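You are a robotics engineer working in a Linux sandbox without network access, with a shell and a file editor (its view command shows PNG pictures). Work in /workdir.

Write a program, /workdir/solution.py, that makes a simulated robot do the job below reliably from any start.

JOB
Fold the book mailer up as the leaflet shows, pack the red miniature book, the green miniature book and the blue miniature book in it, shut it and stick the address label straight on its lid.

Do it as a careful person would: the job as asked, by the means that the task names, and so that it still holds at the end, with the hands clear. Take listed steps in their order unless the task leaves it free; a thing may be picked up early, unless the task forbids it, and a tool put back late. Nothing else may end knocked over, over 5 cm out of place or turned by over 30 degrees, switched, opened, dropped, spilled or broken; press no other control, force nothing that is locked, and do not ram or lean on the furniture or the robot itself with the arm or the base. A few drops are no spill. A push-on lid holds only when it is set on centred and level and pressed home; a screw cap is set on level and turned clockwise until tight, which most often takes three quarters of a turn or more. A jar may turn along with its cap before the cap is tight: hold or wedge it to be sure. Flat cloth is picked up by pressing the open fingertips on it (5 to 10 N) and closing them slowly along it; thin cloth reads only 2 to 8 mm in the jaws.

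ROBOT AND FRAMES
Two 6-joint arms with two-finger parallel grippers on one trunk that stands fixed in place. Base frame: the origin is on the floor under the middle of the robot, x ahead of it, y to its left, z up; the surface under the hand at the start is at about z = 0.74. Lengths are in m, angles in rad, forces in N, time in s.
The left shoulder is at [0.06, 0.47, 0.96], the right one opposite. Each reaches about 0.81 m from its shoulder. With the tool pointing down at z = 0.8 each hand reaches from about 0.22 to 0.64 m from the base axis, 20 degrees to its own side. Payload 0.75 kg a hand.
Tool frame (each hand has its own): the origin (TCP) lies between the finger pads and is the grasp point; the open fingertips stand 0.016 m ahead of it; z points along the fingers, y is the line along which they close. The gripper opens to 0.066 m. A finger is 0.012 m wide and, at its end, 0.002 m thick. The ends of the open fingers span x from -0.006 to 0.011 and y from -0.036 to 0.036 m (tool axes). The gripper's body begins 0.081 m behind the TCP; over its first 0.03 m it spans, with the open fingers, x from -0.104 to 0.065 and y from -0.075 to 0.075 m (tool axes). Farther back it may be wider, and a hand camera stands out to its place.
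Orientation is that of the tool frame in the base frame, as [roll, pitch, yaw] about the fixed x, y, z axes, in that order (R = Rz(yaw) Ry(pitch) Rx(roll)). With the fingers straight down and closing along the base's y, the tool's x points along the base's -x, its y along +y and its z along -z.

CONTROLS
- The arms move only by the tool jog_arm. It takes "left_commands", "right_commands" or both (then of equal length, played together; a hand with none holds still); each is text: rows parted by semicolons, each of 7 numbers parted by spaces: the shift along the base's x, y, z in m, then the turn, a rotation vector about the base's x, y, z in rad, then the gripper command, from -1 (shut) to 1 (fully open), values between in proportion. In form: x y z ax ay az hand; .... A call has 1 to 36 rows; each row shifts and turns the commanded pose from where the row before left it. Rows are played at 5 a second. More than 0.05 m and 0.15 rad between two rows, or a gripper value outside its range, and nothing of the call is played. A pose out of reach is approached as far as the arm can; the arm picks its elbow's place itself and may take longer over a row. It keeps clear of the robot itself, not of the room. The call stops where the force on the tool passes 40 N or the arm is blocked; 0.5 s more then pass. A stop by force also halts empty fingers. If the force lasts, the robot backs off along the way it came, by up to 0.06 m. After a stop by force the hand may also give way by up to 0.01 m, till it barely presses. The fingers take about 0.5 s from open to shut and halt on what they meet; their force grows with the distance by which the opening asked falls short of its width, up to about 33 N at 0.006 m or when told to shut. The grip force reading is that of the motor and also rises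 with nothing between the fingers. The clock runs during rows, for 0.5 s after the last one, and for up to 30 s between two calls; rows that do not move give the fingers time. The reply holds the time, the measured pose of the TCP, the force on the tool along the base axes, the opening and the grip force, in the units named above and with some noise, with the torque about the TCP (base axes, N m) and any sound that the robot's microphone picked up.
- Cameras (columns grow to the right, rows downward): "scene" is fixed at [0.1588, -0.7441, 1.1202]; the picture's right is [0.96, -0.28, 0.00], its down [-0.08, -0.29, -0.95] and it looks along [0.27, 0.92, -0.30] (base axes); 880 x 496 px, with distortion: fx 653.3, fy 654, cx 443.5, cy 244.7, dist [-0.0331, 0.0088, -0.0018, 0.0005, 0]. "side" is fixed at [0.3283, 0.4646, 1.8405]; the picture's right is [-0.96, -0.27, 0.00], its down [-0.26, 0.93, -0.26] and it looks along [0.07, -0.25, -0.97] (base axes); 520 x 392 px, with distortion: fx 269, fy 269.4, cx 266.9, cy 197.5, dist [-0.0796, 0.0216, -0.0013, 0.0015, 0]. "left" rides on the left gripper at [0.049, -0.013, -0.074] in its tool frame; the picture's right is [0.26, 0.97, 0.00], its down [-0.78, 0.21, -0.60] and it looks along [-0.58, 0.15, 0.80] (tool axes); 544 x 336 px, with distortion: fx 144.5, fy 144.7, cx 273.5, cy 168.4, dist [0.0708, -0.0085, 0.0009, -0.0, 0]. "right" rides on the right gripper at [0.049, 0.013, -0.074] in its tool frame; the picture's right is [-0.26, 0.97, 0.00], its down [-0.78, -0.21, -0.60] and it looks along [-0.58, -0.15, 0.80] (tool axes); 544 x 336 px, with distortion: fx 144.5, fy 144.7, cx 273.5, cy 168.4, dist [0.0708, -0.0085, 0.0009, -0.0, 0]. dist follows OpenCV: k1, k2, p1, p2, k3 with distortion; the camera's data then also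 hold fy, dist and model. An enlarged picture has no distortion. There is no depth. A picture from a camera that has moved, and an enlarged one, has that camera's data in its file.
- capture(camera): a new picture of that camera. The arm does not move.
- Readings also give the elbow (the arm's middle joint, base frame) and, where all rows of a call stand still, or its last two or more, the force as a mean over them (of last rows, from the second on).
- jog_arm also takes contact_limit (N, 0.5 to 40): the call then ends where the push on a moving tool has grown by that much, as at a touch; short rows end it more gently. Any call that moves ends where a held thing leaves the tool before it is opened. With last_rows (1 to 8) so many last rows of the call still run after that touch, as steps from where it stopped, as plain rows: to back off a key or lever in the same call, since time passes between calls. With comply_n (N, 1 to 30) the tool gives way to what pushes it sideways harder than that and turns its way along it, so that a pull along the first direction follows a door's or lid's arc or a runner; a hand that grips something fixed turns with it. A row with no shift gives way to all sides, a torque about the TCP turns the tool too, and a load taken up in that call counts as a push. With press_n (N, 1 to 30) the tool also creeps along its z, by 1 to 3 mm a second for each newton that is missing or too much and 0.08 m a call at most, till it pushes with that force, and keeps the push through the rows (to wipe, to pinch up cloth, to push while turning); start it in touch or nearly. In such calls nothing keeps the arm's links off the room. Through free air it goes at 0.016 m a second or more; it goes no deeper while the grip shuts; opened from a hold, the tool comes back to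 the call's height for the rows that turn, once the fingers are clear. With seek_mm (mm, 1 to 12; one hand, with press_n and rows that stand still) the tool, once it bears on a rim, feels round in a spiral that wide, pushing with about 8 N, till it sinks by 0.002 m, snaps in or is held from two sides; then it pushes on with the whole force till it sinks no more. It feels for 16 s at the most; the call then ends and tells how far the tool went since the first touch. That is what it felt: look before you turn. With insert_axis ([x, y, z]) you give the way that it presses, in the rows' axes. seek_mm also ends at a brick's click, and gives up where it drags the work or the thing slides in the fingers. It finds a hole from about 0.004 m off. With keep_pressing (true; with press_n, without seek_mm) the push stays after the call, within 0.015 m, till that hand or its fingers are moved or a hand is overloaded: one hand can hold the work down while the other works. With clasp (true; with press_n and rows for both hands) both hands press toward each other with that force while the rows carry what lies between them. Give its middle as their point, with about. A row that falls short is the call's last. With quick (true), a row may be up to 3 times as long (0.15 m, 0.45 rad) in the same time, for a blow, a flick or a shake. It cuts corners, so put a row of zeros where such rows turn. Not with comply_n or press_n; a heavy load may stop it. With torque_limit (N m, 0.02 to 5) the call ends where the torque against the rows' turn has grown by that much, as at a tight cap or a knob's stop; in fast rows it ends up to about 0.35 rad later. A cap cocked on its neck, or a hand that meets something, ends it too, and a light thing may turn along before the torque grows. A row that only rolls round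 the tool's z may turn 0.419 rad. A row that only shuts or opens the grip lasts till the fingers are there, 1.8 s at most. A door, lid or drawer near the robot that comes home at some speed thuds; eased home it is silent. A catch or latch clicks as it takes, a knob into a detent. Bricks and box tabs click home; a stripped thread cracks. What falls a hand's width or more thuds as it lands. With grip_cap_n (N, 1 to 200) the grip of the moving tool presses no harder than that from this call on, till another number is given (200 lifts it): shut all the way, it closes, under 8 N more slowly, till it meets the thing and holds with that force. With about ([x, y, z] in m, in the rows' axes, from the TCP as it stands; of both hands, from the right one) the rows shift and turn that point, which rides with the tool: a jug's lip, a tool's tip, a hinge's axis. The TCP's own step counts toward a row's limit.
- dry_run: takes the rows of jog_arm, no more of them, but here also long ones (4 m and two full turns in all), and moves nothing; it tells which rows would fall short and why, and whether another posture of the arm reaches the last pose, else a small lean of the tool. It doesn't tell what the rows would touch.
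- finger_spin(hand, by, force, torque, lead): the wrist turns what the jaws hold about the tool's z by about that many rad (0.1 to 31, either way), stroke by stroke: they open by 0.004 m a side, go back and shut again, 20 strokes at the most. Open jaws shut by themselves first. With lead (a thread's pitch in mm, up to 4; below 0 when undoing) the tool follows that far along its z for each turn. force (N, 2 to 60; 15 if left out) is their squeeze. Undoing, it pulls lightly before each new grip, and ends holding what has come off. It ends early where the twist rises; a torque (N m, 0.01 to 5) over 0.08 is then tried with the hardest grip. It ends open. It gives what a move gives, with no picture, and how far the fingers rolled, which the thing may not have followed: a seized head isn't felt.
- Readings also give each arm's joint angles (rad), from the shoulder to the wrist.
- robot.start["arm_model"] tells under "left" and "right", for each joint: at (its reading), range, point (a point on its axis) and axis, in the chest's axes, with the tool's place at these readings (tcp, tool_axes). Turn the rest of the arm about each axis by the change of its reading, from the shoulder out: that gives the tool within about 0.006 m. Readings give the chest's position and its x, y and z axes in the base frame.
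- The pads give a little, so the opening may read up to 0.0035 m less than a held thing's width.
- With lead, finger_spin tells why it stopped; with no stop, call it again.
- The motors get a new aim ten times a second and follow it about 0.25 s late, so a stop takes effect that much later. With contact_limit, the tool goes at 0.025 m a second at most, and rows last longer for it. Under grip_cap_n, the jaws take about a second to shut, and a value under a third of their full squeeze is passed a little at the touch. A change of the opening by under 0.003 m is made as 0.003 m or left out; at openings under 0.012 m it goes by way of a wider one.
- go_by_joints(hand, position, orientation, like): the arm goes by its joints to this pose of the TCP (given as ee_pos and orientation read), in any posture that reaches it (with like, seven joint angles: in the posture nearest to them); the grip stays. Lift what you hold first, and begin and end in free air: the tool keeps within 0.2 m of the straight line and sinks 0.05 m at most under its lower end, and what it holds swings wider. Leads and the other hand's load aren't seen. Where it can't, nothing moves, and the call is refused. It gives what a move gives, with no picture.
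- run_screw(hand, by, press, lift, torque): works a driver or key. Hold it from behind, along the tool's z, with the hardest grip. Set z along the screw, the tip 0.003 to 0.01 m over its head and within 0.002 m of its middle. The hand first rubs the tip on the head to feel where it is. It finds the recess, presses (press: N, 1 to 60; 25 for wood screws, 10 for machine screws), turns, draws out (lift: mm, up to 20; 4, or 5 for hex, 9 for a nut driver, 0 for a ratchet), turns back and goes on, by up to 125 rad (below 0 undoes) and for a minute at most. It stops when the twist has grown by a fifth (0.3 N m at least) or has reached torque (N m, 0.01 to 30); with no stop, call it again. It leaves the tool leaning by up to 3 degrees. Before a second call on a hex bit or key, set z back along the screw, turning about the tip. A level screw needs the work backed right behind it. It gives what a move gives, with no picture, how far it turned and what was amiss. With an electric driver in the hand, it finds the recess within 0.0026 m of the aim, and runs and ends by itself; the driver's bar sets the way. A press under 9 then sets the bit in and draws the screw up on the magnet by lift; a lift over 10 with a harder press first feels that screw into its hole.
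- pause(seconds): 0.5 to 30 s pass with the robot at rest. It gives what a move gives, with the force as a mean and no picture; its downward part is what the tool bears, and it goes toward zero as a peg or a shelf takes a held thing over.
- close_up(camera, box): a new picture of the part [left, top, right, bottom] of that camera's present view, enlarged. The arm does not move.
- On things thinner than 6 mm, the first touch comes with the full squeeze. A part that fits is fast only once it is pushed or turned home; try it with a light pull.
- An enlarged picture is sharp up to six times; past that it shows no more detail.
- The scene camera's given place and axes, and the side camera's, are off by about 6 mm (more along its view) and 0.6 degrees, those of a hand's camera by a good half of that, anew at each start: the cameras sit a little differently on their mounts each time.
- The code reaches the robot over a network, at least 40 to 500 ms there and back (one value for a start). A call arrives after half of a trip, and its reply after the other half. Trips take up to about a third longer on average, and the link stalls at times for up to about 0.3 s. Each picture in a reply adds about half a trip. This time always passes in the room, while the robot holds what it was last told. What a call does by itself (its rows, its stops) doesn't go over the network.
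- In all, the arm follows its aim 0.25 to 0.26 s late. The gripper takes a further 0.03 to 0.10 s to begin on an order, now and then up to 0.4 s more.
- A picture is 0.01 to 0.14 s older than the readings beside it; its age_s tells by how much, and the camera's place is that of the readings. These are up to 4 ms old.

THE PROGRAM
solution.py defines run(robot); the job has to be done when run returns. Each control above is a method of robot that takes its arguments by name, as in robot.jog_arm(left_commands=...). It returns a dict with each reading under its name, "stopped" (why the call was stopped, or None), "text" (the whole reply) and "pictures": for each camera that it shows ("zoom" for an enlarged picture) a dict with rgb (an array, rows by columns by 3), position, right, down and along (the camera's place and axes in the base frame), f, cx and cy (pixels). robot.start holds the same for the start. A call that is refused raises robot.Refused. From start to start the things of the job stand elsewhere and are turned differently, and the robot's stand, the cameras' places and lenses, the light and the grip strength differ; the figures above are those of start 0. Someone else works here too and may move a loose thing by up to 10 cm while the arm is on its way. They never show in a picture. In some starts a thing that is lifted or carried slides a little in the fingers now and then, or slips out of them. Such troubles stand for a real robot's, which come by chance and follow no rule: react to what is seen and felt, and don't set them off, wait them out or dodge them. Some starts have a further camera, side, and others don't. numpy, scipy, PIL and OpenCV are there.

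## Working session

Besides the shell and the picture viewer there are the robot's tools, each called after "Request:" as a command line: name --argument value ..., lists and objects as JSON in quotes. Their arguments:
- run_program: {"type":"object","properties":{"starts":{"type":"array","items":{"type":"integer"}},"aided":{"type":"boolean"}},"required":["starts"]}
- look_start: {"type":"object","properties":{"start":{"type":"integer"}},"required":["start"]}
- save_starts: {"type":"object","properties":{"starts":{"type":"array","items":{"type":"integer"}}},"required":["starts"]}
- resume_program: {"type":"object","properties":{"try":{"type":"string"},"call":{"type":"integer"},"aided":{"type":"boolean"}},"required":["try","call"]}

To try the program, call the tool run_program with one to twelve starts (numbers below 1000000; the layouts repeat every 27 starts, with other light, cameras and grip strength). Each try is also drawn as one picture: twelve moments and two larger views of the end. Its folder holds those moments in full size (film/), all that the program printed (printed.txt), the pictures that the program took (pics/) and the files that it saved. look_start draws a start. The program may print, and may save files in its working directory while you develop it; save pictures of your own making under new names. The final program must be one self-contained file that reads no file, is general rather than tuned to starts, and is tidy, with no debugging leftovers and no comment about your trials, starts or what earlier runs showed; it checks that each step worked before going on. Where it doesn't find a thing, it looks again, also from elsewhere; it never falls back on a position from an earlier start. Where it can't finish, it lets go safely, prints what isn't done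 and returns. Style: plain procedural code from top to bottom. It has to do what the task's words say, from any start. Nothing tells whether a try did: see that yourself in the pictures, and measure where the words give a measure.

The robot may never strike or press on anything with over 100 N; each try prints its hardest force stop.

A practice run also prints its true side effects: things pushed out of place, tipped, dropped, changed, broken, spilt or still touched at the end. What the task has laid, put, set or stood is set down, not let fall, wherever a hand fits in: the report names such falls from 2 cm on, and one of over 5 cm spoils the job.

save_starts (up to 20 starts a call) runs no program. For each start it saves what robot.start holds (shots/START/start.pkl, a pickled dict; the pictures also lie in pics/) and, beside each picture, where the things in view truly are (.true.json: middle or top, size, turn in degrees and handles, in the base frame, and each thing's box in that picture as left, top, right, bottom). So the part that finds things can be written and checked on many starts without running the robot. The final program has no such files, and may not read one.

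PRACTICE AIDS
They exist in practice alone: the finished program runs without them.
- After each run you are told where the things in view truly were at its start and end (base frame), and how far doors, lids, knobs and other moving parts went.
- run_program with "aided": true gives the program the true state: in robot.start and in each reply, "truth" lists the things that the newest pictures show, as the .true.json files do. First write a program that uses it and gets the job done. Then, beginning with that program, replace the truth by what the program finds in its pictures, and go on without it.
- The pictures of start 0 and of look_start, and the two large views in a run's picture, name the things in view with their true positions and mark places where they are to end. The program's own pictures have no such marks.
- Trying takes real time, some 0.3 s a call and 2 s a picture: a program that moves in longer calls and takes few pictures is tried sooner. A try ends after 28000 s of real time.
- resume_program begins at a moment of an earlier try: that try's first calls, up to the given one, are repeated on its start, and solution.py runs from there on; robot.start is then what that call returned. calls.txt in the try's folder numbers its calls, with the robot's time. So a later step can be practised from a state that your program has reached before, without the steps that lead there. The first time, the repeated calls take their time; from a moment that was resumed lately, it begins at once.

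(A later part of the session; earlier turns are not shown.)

Request:
run_program --starts '[1,9,7,4,5,6]' --aided true

```text
start 1: the program ran to its end; ended at 1264 s after 635 calls; force stops 0; side effects: none; picture: runs/089_start1/film.png
truly, at the start (base frame, m): book mailer middle [0.299, 0.062, 0.741], turned -113.0 degrees; miniature book middle [0.384, 0.587, 0.76], turned -166.0 degrees; book mailer inside top [0.302, 0.06, 0.743], turned -113.0 degrees; miniature book middle [0.415, 0.484, 0.76], turned -163.0 degrees; miniature book middle [0.446, 0.38, 0.76], turned -160.0 degrees; address label middle [0.336, -0.321, 0.815], turned -54.0 degrees; book mailer right outer wall middle [0.246, -0.062, 0.741], turned to -0.0 degrees (shut 90.0, open 0.0); book mailer back wall middle [0.375, 0.03, 0.741], turned to -0.0 degrees (shut 90.0, open 0.0); book mailer front wall middle [0.222, 0.094, 0.741], turned to 0.0 degrees (shut 90.0, open 0.0); book mailer right back ear middle [0.326, -0.083, 0.741], turned to 0.0 degrees (shut 90.0, open 0.0); book mailer right front ear middle [0.176, -0.019, 0.741], turned to -0.0 degrees (shut 90.0, open 0.0); book mailer right wall top middle [0.233, -0.095, 0.741], turned to -0.0 degrees (shut 90.0, open 0.0); book mailer right inner wall middle [0.22, -0.126, 0.741], turned to -0.0 degrees (shut 90.0, open 0.0); book mailer lid middle [0.45, -0.002, 0.741], turned to -0.0 degrees (shut 90.0, open 0.0); book mailer right lid wing middle [0.405, -0.108, 0.741], turned to 0.0 degrees (shut 90.0, open 0.0); book mailer left outer wall middle [0.351, 0.186, 0.741], turned to -0.0 degrees (shut 90.0, open 0.0)
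truly, at the end (base frame, m): book mailer middle [0.451, 0.122, 0.741], turned -95.0 degrees; miniature book middle [0.446, 0.059, 0.751], turned 88.0 degrees; book mailer inside top [0.455, 0.122, 0.743], turned -95.0 degrees; miniature book middle [0.459, 0.177, 0.751], turned 78.0 degrees; miniature book middle [0.448, 0.119, 0.751], turned 84.0 degrees; address label middle [0.336, -0.321, 0.815], turned -54.0 degrees; book mailer right lid wing middle [0.441, 0.035, 0.821], turned to 101.0 degrees (shut 90.0, open 0.0); book mailer left lid wing middle [0.456, 0.21, 0.821], turned to 101.0 degrees (shut 90.0, open 0.0); book mailer right wall top middle [0.442, 0.022, 0.804], turned to 93.9 degrees (shut 90.0, open 0.0); book mailer left wall top middle [0.459, 0.222, 0.804], turned to 93.9 degrees (shut 90.0, open 0.0); book mailer right outer wall middle [0.442, 0.019, 0.773], turned to 89.6 degrees (shut 90.0, open 0.0); book mailer right front ear middle [0.413, 0.025, 0.771], turned to 89.5 degrees (shut 90.0, open 0.0); book mailer right inner wall middle [0.442, 0.026, 0.773], turned to 85.4 degrees (shut 90.0, open 0.0); book mailer left front ear middle [0.431, 0.224, 0.771], turned to 89.5 degrees (shut 90.0, open 0.0); book mailer left outer wall middle [0.459, 0.225, 0.773], turned to 89.6 degrees (shut 90.0, open 0.0); book mailer right back ear middle [0.47, 0.02, 0.771], turned to 89.5 degrees (shut 90.0, open 0.0)
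truly, parts that move: book mailer right outer wall turns from 90 (shut) to 0 (open) degrees: -0 at the start, -0 to 90.5 on the way, 89.6 at the end; book mailer back wall turns from 90 (shut) to 0 (open) degrees: -0 at the start, -0 to 91.2 on the way, 91 at the end; book mailer front wall turns from 90 (shut) to 0 (open) degrees: 0 at the start, 0 to 159.8 on the way, 90.6 at the end; book mailer right back ear turns from 90 (shut) to 0 (open) degrees: 0 at the start, -46.2 to 172 on the way, 89.5 at the end; book mailer right front ear turns from 90 (shut) to 0 (open) degrees: -0 at the start, -73.6 to 172 on the way, 89.5 at the end; book mailer right wall top turns from 90 (shut) to 0 (open) degrees: -0 at the start, -0.4 to 98.9 on the way, 93.9 at the end; book mailer right inner wall turns from 90 (shut) to 0 (open) degrees: -0 at the start, -0 to 110.9 on the way, 85.4 at the end; book mailer lid turns from 90 (shut) to 0 (open) degrees: -0 at the start, -9.4 to 87.5 on the way, 46.9 at the end
not done: could not shut the lid

start 9: the program ran to its end; ended at 768 s after 424 calls; force stops 0; side effects: none; picture: runs/089_start9/film.png
truly, at the start (base frame, m): book mailer middle [0.35, 0.075, 0.741], turned -122.0 degrees; miniature book middle [0.506, 0.329, 0.76], turned -40.0 degrees; book mailer inside top [0.353, 0.073, 0.743], turned -122.0 degrees; miniature book middle [0.571, 0.415, 0.76], turned -37.0 degrees; miniature book middle [0.636, 0.501, 0.76], turned -34.0 degrees; address label middle [0.397, -0.253, 0.815], turned -104.0 degrees; book mailer right outer wall middle [0.278, -0.038, 0.741], turned to -0.0 degrees (shut 90.0, open 0.0); book mailer right wall top middle [0.259, -0.068, 0.741], turned to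 -0.0 degrees (shut 90.0, open 0.0); book mailer right front ear middle [0.215, 0.016, 0.741], turned to -0.0 degrees (shut 90.0, open 0.0); book mailer right back ear middle [0.353, -0.072, 0.741], turned to 0.0 degrees (shut 90.0, open 0.0); book mailer right inner wall middle [0.241, -0.097, 0.741], turned to -0.0 degrees (shut 90.0, open 0.0); book mailer front wall middle [0.28, 0.12, 0.741], turned to 0.0 degrees (shut 90.0, open 0.0); book mailer back wall middle [0.42, 0.031, 0.741], turned to -0.0 degrees (shut 90.0, open 0.0); book mailer right lid wing middle [0.427, -0.11, 0.741], turned to 0.0 degrees (shut 90.0, open 0.0); book mailer lid middle [0.489, -0.013, 0.741], turned to -0.0 degrees (shut 90.0, open 0.0); book mailer left inner wall middle [0.459, 0.247, 0.741], turned to -0.0 degrees (shut 90.0, open 0.0)
truly, at the end (base frame, m): book mailer middle [0.43, 0.116, 0.741], turned -56.0 degrees; miniature book middle [0.47, 0.067, 0.751], turned 123.0 degrees; book mailer inside top [0.434, 0.118, 0.743], turned -56.0 degrees; miniature book middle [0.571, 0.415, 0.76], turned -37.0 degrees; miniature book middle [0.636, 0.502, 0.76], turned -34.0 degrees; address label middle [0.397, -0.253, 0.815], turned -104.0 degrees; book mailer left lid wing middle [0.406, 0.237, 0.855], turned to -14.6 degrees (shut 90.0, open 0.0); book mailer left wall top middle [0.374, 0.199, 0.805], turned to 80.8 degrees (shut 90.0, open 0.0); book mailer left outer wall middle [0.372, 0.201, 0.773], turned to 89.6 degrees (shut 90.0, open 0.0); book mailer left front ear middle [0.35, 0.182, 0.772], turned to 89.5 degrees (shut 90.0, open 0.0); book mailer left inner wall middle [0.376, 0.195, 0.775], turned to 98.5 degrees (shut 90.0, open 0.0); book mailer left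 back ear middle [0.398, 0.215, 0.772], turned to 89.5 degrees (shut 90.0, open 0.0); book mailer tuck flap middle [0.453, 0.131, 0.93], turned to 0.6 degrees (shut 90.0, open 0.0); book mailer lid middle [0.466, 0.139, 0.854], turned to 11.1 degrees (shut 90.0, open 0.0); book mailer front wall middle [0.388, 0.087, 0.773], turned to 89.4 degrees (shut 90.0, open 0.0); book mailer back wall middle [0.473, 0.145, 0.773], turned to 89.7 degrees (shut 90.0, open 0.0)
truly, parts that move: book mailer right outer wall turns from 90 (shut) to 0 (open) degrees: -0 at the start, -0 to 90.5 on the way, 89.6 at the end; book mailer right wall top turns from 90 (shut) to 0 (open) degrees: -0 at the start, -0.3 to 98.7 on the way, 84.5 at the end; book mailer right front ear turns from 90 (shut) to 0 (open) degrees: -0 at the start, -75.7 to 172 on the way, 89.4 at the end; book mailer right back ear turns from 90 (shut) to 0 (open) degrees: 0 at the start, -27.6 to 172 on the way, 89.5 at the end; book mailer right inner wall turns from 90 (shut) to 0 (open) degrees: -0 at the start, -0 to 110.4 on the way, 94.8 at the end; book mailer front wall turns from 90 (shut) to 0 (open) degrees: 0 at the start, 0 to 160.4 on the way, 89.4 at the end; book mailer back wall turns from 90 (shut) to 0 (open) degrees: -0 at the start, -0 to 148.2 on the way, 89.7 at the end; book mailer right lid wing turns from 90 (shut) to 0 (open) degrees: 0 at the start, 0 to 164.2 on the way, 75.7 at the end
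not done: could not pack the green book

start 7: the program ran to its end; ended at 1205 s after 674 calls; force stops 0; side effects: none; picture: runs/089_start7/film.png
truly, at the start (base frame, m): book mailer middle [0.335, 0.048, 0.741], turned -74.0 degrees; miniature book middle [0.496, 0.317, 0.76], turned -25.0 degrees; book mailer inside top [0.339, 0.05, 0.743], turned -74.0 degrees; miniature book middle [0.536, 0.417, 0.76], turned -22.0 degrees; miniature book middle [0.576, 0.517, 0.76], turned -19.0 degrees; address label middle [0.381, -0.276, 0.815], turned -99.0 degrees; book board middle [0.536, 0.417, 0.746], turned -22.0 degrees; book mailer front wall middle [0.256, 0.025, 0.741], turned to 0.0 degrees (shut 90.0, open 0.0); book mailer right front ear middle [0.291, -0.092, 0.741], turned to -0.0 degrees (shut 90.0, open 0.0); book mailer right outer wall middle [0.373, -0.081, 0.741], turned to -0.0 degrees (shut 90.0, open 0.0); book mailer left lid wing middle [0.461, 0.205, 0.741], turned to 0.0 degrees (shut 90.0, open 0.0); book mailer right wall top middle [0.383, -0.115, 0.741], turned to -0.0 degrees (shut 90.0, open 0.0); book mailer left back ear middle [0.38, 0.189, 0.741], turned to 0.0 degrees (shut 90.0, open 0.0); book mailer back wall middle [0.415, 0.072, 0.741], turned to -0.0 degrees (shut 90.0, open 0.0); book mailer right back ear middle [0.448, -0.047, 0.741], turned to 0.0 degrees (shut 90.0, open 0.0); book mailer right inner wall middle [0.392, -0.147, 0.741], turned to -0.0 degrees (shut 90.0, open 0.0)
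truly, at the end (base frame, m): book mailer middle [0.368, 0.085, 0.741], turned -95.0 degrees; miniature book middle [0.369, 0.022, 0.751], turned 86.0 degrees; book mailer inside top [0.372, 0.085, 0.743], turned -95.0 degrees; miniature book middle [0.38, 0.143, 0.751], turned 77.0 degrees; miniature book middle [0.37, 0.083, 0.751], turned 85.0 degrees; address label middle [0.363, 0.072, 0.804], turned -95.0 degrees; book mailer left wall top middle [0.377, 0.185, 0.805], turned to 89.5 degrees (shut 90.0, open 0.0); book mailer right wall top middle [0.359, -0.014, 0.804], turned to 94.1 degrees (shut 90.0, open 0.0); book mailer right outer wall middle [0.358, -0.018, 0.773], turned to 89.6 degrees (shut 90.0, open 0.0); book mailer left outer wall middle [0.378, 0.189, 0.773], turned to 89.6 degrees (shut 90.0, open 0.0); book mailer right lid wing middle [0.361, -0.007, 0.779], turned to 89.3 degrees (shut 90.0, open 0.0); book mailer left lid wing middle [0.378, 0.177, 0.779], turned to 89.1 degrees (shut 90.0, open 0.0); book mailer right front ear middle [0.33, -0.012, 0.772], turned to 89.5 degrees (shut 90.0, open 0.0); book mailer left front ear middle [0.348, 0.188, 0.772], turned to 89.4 degrees (shut 90.0, open 0.0); book mailer right inner wall middle [0.359, -0.011, 0.773], turned to 85.2 degrees (shut 90.0, open 0.0); book mailer left inner wall middle [0.377, 0.181, 0.774], turned to 89.8 degrees (shut 90.0, open 0.0)
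truly, parts that move: book mailer front wall turns from 90 (shut) to 0 (open) degrees: 0 at the start, 0 to 160.6 on the way, 89.2 at the end; book mailer right front ear turns from 90 (shut) to 0 (open) degrees: -0 at the start, -76.1 to 172 on the way, 89.5 at the end; book mailer right outer wall turns from 90 (shut) to 0 (open) degrees: -0 at the start, -1 to 90.7 on the way, 89.6 at the end; book mailer left lid wing turns from 90 (shut) to 0 (open) degrees: 0 at the start, -42.4 to 172 on the way, 89.1 at the end; book mailer right wall top turns from 90 (shut) to 0 (open) degrees: -0 at the start, -0.4 to 98.8 on the way, 94.1 at the end; book mailer left back ear turns from 90 (shut) to 0 (open) degrees: 0 at the start, -59.2 to 172 on the way, 89.5 at the end; book mailer back wall turns from 90 (shut) to 0 (open) degrees: -0 at the start, -0 to 121.5 on the way, 91.2 at the end; book mailer right back ear turns from 90 (shut) to 0 (open) degrees: 0 at the start, -59.2 to 172 on the way, 89.8 at the end
DONE

start 4: the program ran to its end; ended at 569 s after 319 calls; force stops 0; side effects: none; picture: runs/089_start4/film.png
truly, at the start (base frame, m): book mailer middle [0.381, -0.025, 0.741], turned -89.0 degrees; miniature book middle [0.544, 0.475, 0.76], turned -153.0 degrees; book mailer inside top [0.385, -0.025, 0.743], turned -89.0 degrees; miniature book middle [0.597, 0.381, 0.76], turned -150.0 degrees; miniature book middle [0.651, 0.287, 0.76], turned -147.0 degrees; address label middle [0.383, -0.333, 0.815], turned -123.0 degrees; book mailer front wall middle [0.298, -0.027, 0.741], turned to 0.0 degrees (shut 90.0, open 0.0); book mailer right front ear middle [0.302, -0.149, 0.741], turned to -0.0 degrees (shut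 90.0, open 0.0); book mailer right outer wall middle [0.384, -0.16, 0.741], turned to -0.0 degrees (shut 90.0, open 0.0); book mailer back wall middle [0.464, -0.024, 0.741], turned to -0.0 degrees (shut 90.0, open 0.0); book mailer right wall top middle [0.384, -0.195, 0.741], turned to -0.0 degrees (shut 90.0, open 0.0); book mailer left front ear middle [0.297, 0.096, 0.741], turned to -0.0 degrees (shut 90.0, open 0.0); book mailer right back ear middle [0.465, -0.146, 0.741], turned to 0.0 degrees (shut 90.0, open 0.0); book mailer left outer wall middle [0.379, 0.11, 0.741], turned to -0.0 degrees (shut 90.0, open 0.0); book mailer right inner wall middle [0.385, -0.229, 0.741], turned to -0.0 degrees (shut 90.0, open 0.0); book mailer left inner wall middle [0.378, 0.179, 0.741], turned to -0.0 degrees (shut 90.0, open 0.0)
truly, at the end (base frame, m): book mailer middle [0.404, -0.005, 0.741], turned -86.0 degrees; miniature book middle [0.544, 0.475, 0.76], turned -153.0 degrees; book mailer inside top [0.408, -0.005, 0.743], turned -86.0 degrees; miniature book middle [0.597, 0.381, 0.76], turned -150.0 degrees; miniature book middle [0.651, 0.287, 0.76], turned -147.0 degrees; address label middle [0.383, -0.333, 0.815], turned -123.0 degrees; book mailer left lid wing middle [0.456, 0.114, 0.854], turned to 1.1 degrees (shut 90.0, open 0.0); book mailer right lid wing middle [0.478, -0.114, 0.853], turned to -17.3 degrees (shut 90.0, open 0.0); book mailer left wall top middle [0.394, 0.139, 0.793], turned to 38.1 degrees (shut 90.0, open 0.0); book mailer left inner wall middle [0.396, 0.111, 0.807], turned to 72.0 degrees (shut 90.0, open 0.0); book mailer left outer wall middle [0.395, 0.119, 0.766], turned to 49.3 degrees (shut 90.0, open 0.0); book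 mailer right front ear middle [0.346, -0.126, 0.771], turned to -40.2 degrees (shut 90.0, open 0.0); book mailer right inner wall middle [0.418, -0.208, 0.743], turned to -0.0 degrees (shut 90.0, open 0.0); book mailer left front ear middle [0.368, 0.093, 0.772], turned to 89.0 degrees (shut 90.0, open 0.0); book mailer right wall top middle [0.415, -0.174, 0.742], turned to 0.1 degrees (shut 90.0, open 0.0); book mailer left back ear middle [0.428, 0.096, 0.773], turned to 91.4 degrees (shut 90.0, open 0.0)
truly, parts that move: book mailer front wall turns from 90 (shut) to 0 (open) degrees: 0 at the start, 0 to 160.6 on the way, 89.8 at the end; book mailer right front ear turns from 90 (shut) to 0 (open) degrees: -0 at the start, -76.1 to -0 on the way, -40.2 at the end; book mailer right outer wall turns from 90 (shut) to 0 (open) degrees: -0 at the start, -0.1 to 1 on the way, 0.8 at the end; book mailer back wall turns from 90 (shut) to 0 (open) degrees: -0 at the start, -0 to 91.2 on the way, 85.7 at the end; book mailer right wall top turns from 90 (shut) to 0 (open) degrees: -0 at the start, -0 to 0.2 on the way, 0.1 at the end; book mailer left front ear turns from 90 (shut) to 0 (open) degrees: -0 at the start, -76.1 to 172 on the way, 89 at the end; book mailer right back ear turns from 90 (shut) to 0 (open) degrees: 0 at the start, -53.9 to 0 on the way, -24 at the end; book mailer left outer wall turns from 90 (shut) to 0 (open) degrees: -0 at the start, -0 to 90.4 on the way, 49.3 at the end
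not done: could not roll the left wall in

start 5: the program ran to its end; ended at 1086 s after 579 calls; force stops 0; side effects: none; picture: runs/089_start5/film.png
truly, at the start (base frame, m): book mailer middle [0.307, 0.048, 0.741], turned -121.0 degrees; miniature book middle [0.54, 0.433, 0.76], turned 91.0 degrees; book mailer inside top [0.311, 0.046, 0.743], turned -121.0 degrees; miniature book middle [0.432, 0.426, 0.76], turned 94.0 degrees; miniature book middle [0.324, 0.42, 0.76], turned 97.0 degrees; address label middle [0.324, -0.312, 0.815], turned -63.0 degrees; book mailer right outer wall middle [0.238, -0.068, 0.741], turned to -0.0 degrees (shut 90.0, open 0.0); book mailer back wall middle [0.379, 0.006, 0.741], turned to -0.0 degrees (shut 90.0, open 0.0); book mailer front wall middle [0.236, 0.09, 0.741], turned to 0.0 degrees (shut 90.0, open 0.0); book mailer right back ear middle [0.315, -0.099, 0.741], turned to 0.0 degrees (shut 90.0, open 0.0); book mailer right front ear middle [0.175, -0.016, 0.741], turned to -0.0 degrees (shut 90.0, open 0.0); book mailer right wall top middle [0.221, -0.098, 0.741], turned to -0.0 degrees (shut 90.0, open 0.0); book board middle [0.432, 0.426, 0.746], turned 94.0 degrees; book mailer right inner wall middle [0.203, -0.127, 0.741], turned to -0.0 degrees (shut 90.0, open 0.0); book mailer lid middle [0.449, -0.036, 0.741], turned to -0.0 degrees (shut 90.0, open 0.0); book mailer right lid wing middle [0.39, -0.135, 0.741], turned to 0.0 degrees (shut 90.0, open 0.0)
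truly, at the end (base frame, m): book mailer middle [0.39, 0.107, 0.741], turned -90.0 degrees; miniature book middle [0.394, 0.047, 0.751], turned -89.0 degrees; book mailer inside top [0.394, 0.107, 0.743], turned -90.0 degrees; miniature book middle [0.388, 0.17, 0.751], turned -88.0 degrees; miniature book middle [0.395, 0.102, 0.751], turned -89.0 degrees; address label middle [0.324, -0.312, 0.815], turned -63.0 degrees; book mailer right lid wing middle [0.386, 0.015, 0.815], turned to 89.0 degrees (shut 90.0, open 0.0); book mailer left lid wing middle [0.387, 0.199, 0.815], turned to 89.0 degrees (shut 90.0, open 0.0); book mailer right wall top middle [0.39, 0.007, 0.805], turned to 86.9 degrees (shut 90.0, open 0.0); book mailer left wall top middle [0.391, 0.207, 0.804], turned to 94.1 degrees (shut 90.0, open 0.0); book mailer right outer wall middle [0.39, 0.003, 0.773], turned to 89.6 degrees (shut 90.0, open 0.0); book mailer left outer wall middle [0.391, 0.21, 0.773], turned to 89.6 degrees (shut 90.0, open 0.0); book mailer right front ear middle [0.361, 0.007, 0.772], turned to 89.7 degrees (shut 90.0, open 0.0); book mailer right inner wall middle [0.39, 0.011, 0.774], turned to 92.5 degrees (shut 90.0, open 0.0); book mailer left front ear middle [0.362, 0.207, 0.772], turned to 89.5 degrees (shut 90.0, open 0.0); book mailer left inner wall middle [0.391, 0.203, 0.773], turned to 85.2 degrees (shut 90.0, open 0.0)
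truly, parts that move: book mailer right outer wall turns from 90 (shut) to 0 (open) degrees: -0 at the start, -0 to 90.5 on the way, 89.6 at the end; book mailer back wall turns from 90 (shut) to 0 (open) degrees: -0 at the start, -0 to 91.9 on the way, 91.2 at the end; book mailer front wall turns from 90 (shut) to 0 (open) degrees: 0 at the start, 0 to 160 on the way, 89.9 at the end; book mailer right back ear turns from 90 (shut) to 0 (open) degrees: 0 at the start, -50.9 to 172 on the way, 89.7 at the end; book mailer right front ear turns from 90 (shut) to 0 (open) degrees: -0 at the start, -74.1 to 172 on the way, 89.7 at the end; book mailer right wall top turns from 90 (shut) to 0 (open) degrees: -0 at the start, -0.4 to 98.8 on the way, 86.9 at the end; book mailer right inner wall turns from 90 (shut) to 0 (open) degrees: -0 at the start, -0 to 110.7 on the way, 92.5 at the end; book mailer lid turns from 90 (shut) to 0 (open) degrees: -0 at the start, -14 to 88 on the way, 53.4 at the end
not done: could not shut the lid

start 6: the program ran to its end; ended at 791 s after 391 calls; force stops 0; side effects: none; picture: runs/089_start6/film.png
truly, at the start (base frame, m): book mailer middle [0.322, 0.104, 0.741], turned -83.0 degrees; miniature book middle [0.261, 0.534, 0.76], turned -87.0 degrees; book mailer inside top [0.326, 0.105, 0.743], turned -83.0 degrees; miniature book middle [0.368, 0.546, 0.76], turned -84.0 degrees; miniature book middle [0.476, 0.558, 0.76], turned -81.0 degrees; address label middle [0.261, -0.261, 0.815], turned -61.0 degrees; book mailer right front ear middle [0.257, -0.028, 0.741], turned to -0.0 degrees (shut 90.0, open 0.0); book mailer right outer wall middle [0.339, -0.03, 0.741], turned to -0.0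 degrees (shut 90.0, open 0.0); book mailer front wall middle [0.24, 0.094, 0.741], turned to 0.0 degrees (shut 90.0, open 0.0); book board middle [0.368, 0.546, 0.746], turned -84.0 degrees; book mailer right wall top middle [0.344, -0.064, 0.741], turned to -0.0 degrees (shut 90.0, open 0.0); book mailer right inner wall middle [0.348, -0.098, 0.741], turned to -0.0 degrees (shut 90.0, open 0.0); book mailer right back ear middle [0.419, -0.007, 0.741], turned to 0.0 degrees (shut 90.0, open 0.0); book mailer back wall middle [0.405, 0.115, 0.741], turned to -0.0 degrees (shut 90.0, open 0.0); book mailer left inner wall middle [0.297, 0.306, 0.741], turned to -0.0 degrees (shut 90.0, open 0.0); book mailer left front ear middle [0.226, 0.215, 0.741], turned to -0.0 degrees (shut 90.0, open 0.0)
truly, at the end (base frame, m): book mailer middle [0.373, 0.094, 0.741], turned -91.0 degrees; miniature book middle [0.261, 0.534, 0.76], turned -87.0 degrees; book mailer inside top [0.377, 0.094, 0.743], turned -91.0 degrees; miniature book middle [0.368, 0.546, 0.76], turned -84.0 degrees; miniature book middle [0.476, 0.558, 0.76], turned -81.0 degrees; address label middle [0.261, -0.261, 0.815], turned -61.0 degrees; book mailer left lid wing middle [0.435, 0.208, 0.854], turned to -17.5 degrees (shut 90.0, open 0.0); book mailer right lid wing middle [0.403, 0.001, 0.855], turned to 87.7 degrees (shut 90.0, open 0.0); book mailer left wall top middle [0.374, 0.195, 0.805], turned to 86.9 degrees (shut 90.0, open 0.0); book mailer right wall top middle [0.371, -0.006, 0.805], turned to 87.8 degrees (shut 90.0, open 0.0); book mailer left outer wall middle [0.374, 0.198, 0.773], turned to 89.6 degrees (shut 90.0, open 0.0); book mailer left front ear middle [0.345, 0.195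, 0.772], turned to 89.5 degrees (shut 90.0, open 0.0); book mailer left inner wall middle [0.374, 0.191, 0.774], turned to 92.5 degrees (shut 90.0, open 0.0); book mailer right outer wall middle [0.371, -0.009, 0.773], turned to 89.6 degrees (shut 90.0, open 0.0); book mailer left back ear middle [0.403, 0.194, 0.772], turned to 89.5 degrees (shut 90.0, open 0.0); book mailer right front ear middle [0.343, -0.005, 0.772], turned to 89.4 degrees (shut 90.0, open 0.0)
truly, parts that move: book mailer right front ear turns from 90 (shut) to 0 (open) degrees: -0 at the start, -75.9 to 172 on the way, 89.4 at the end; book mailer right outer wall turns from 90 (shut) to 0 (open) degrees: -0 at the start, -0 to 90.5 on the way, 89.6 at the end; book mailer front wall turns from 90 (shut) to 0 (open) degrees: 0 at the start, 0 to 160.5 on the way, 90 at the end; book mailer right wall top turns from 90 (shut) to 0 (open) degrees: -0 at the start, -0.4 to 98.8 on the way, 87.8 at the end; book mailer right inner wall turns from 90 (shut) to 0 (open) degrees: -0 at the start, -0 to 110.3 on the way, 91.5 at the end; book mailer right back ear turns from 90 (shut) to 0 (open) degrees: 0 at the start, -47.7 to 172 on the way, 89.4 at the end; book mailer back wall turns from 90 (shut) to 0 (open) degrees: -0 at the start, -0 to 90.5 on the way, 88.6 at the end; book mailer left inner wall turns from 90 (shut) to 0 (open) degrees: -0 at the start, -0.3 to 111.5 on the way, 92.5 at the end
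not done: could not pack the red book
```

```bash
cd /workdir && wc -l dev/*.py && ls runs | tail -14
```

```text
    42 dev/a_head.py
   260 dev/b_arm.py
   100 dev/c_shape.py
   205 dev/d_way.py
   170 dev/e_cam.py
   118 dev/f_cal.py
   170 dev/g_find.py
    58 dev/h_things.py
   203 dev/i_place.py
   176 dev/j_fold.py
   180 dev/k_side.py
   207 dev/l_pack.py
   142 dev/m_shut.py
   108 dev/n_label.py
   107 dev/y_run.py
   125 dev/z_dev.py
  2371 total
086_start7
087_start1
088_start0
088_start1
088_start2
088_start3
088_start7
088_start9
089_start1
089_start4
089_start5
089_start6
089_start7
089_start9
```

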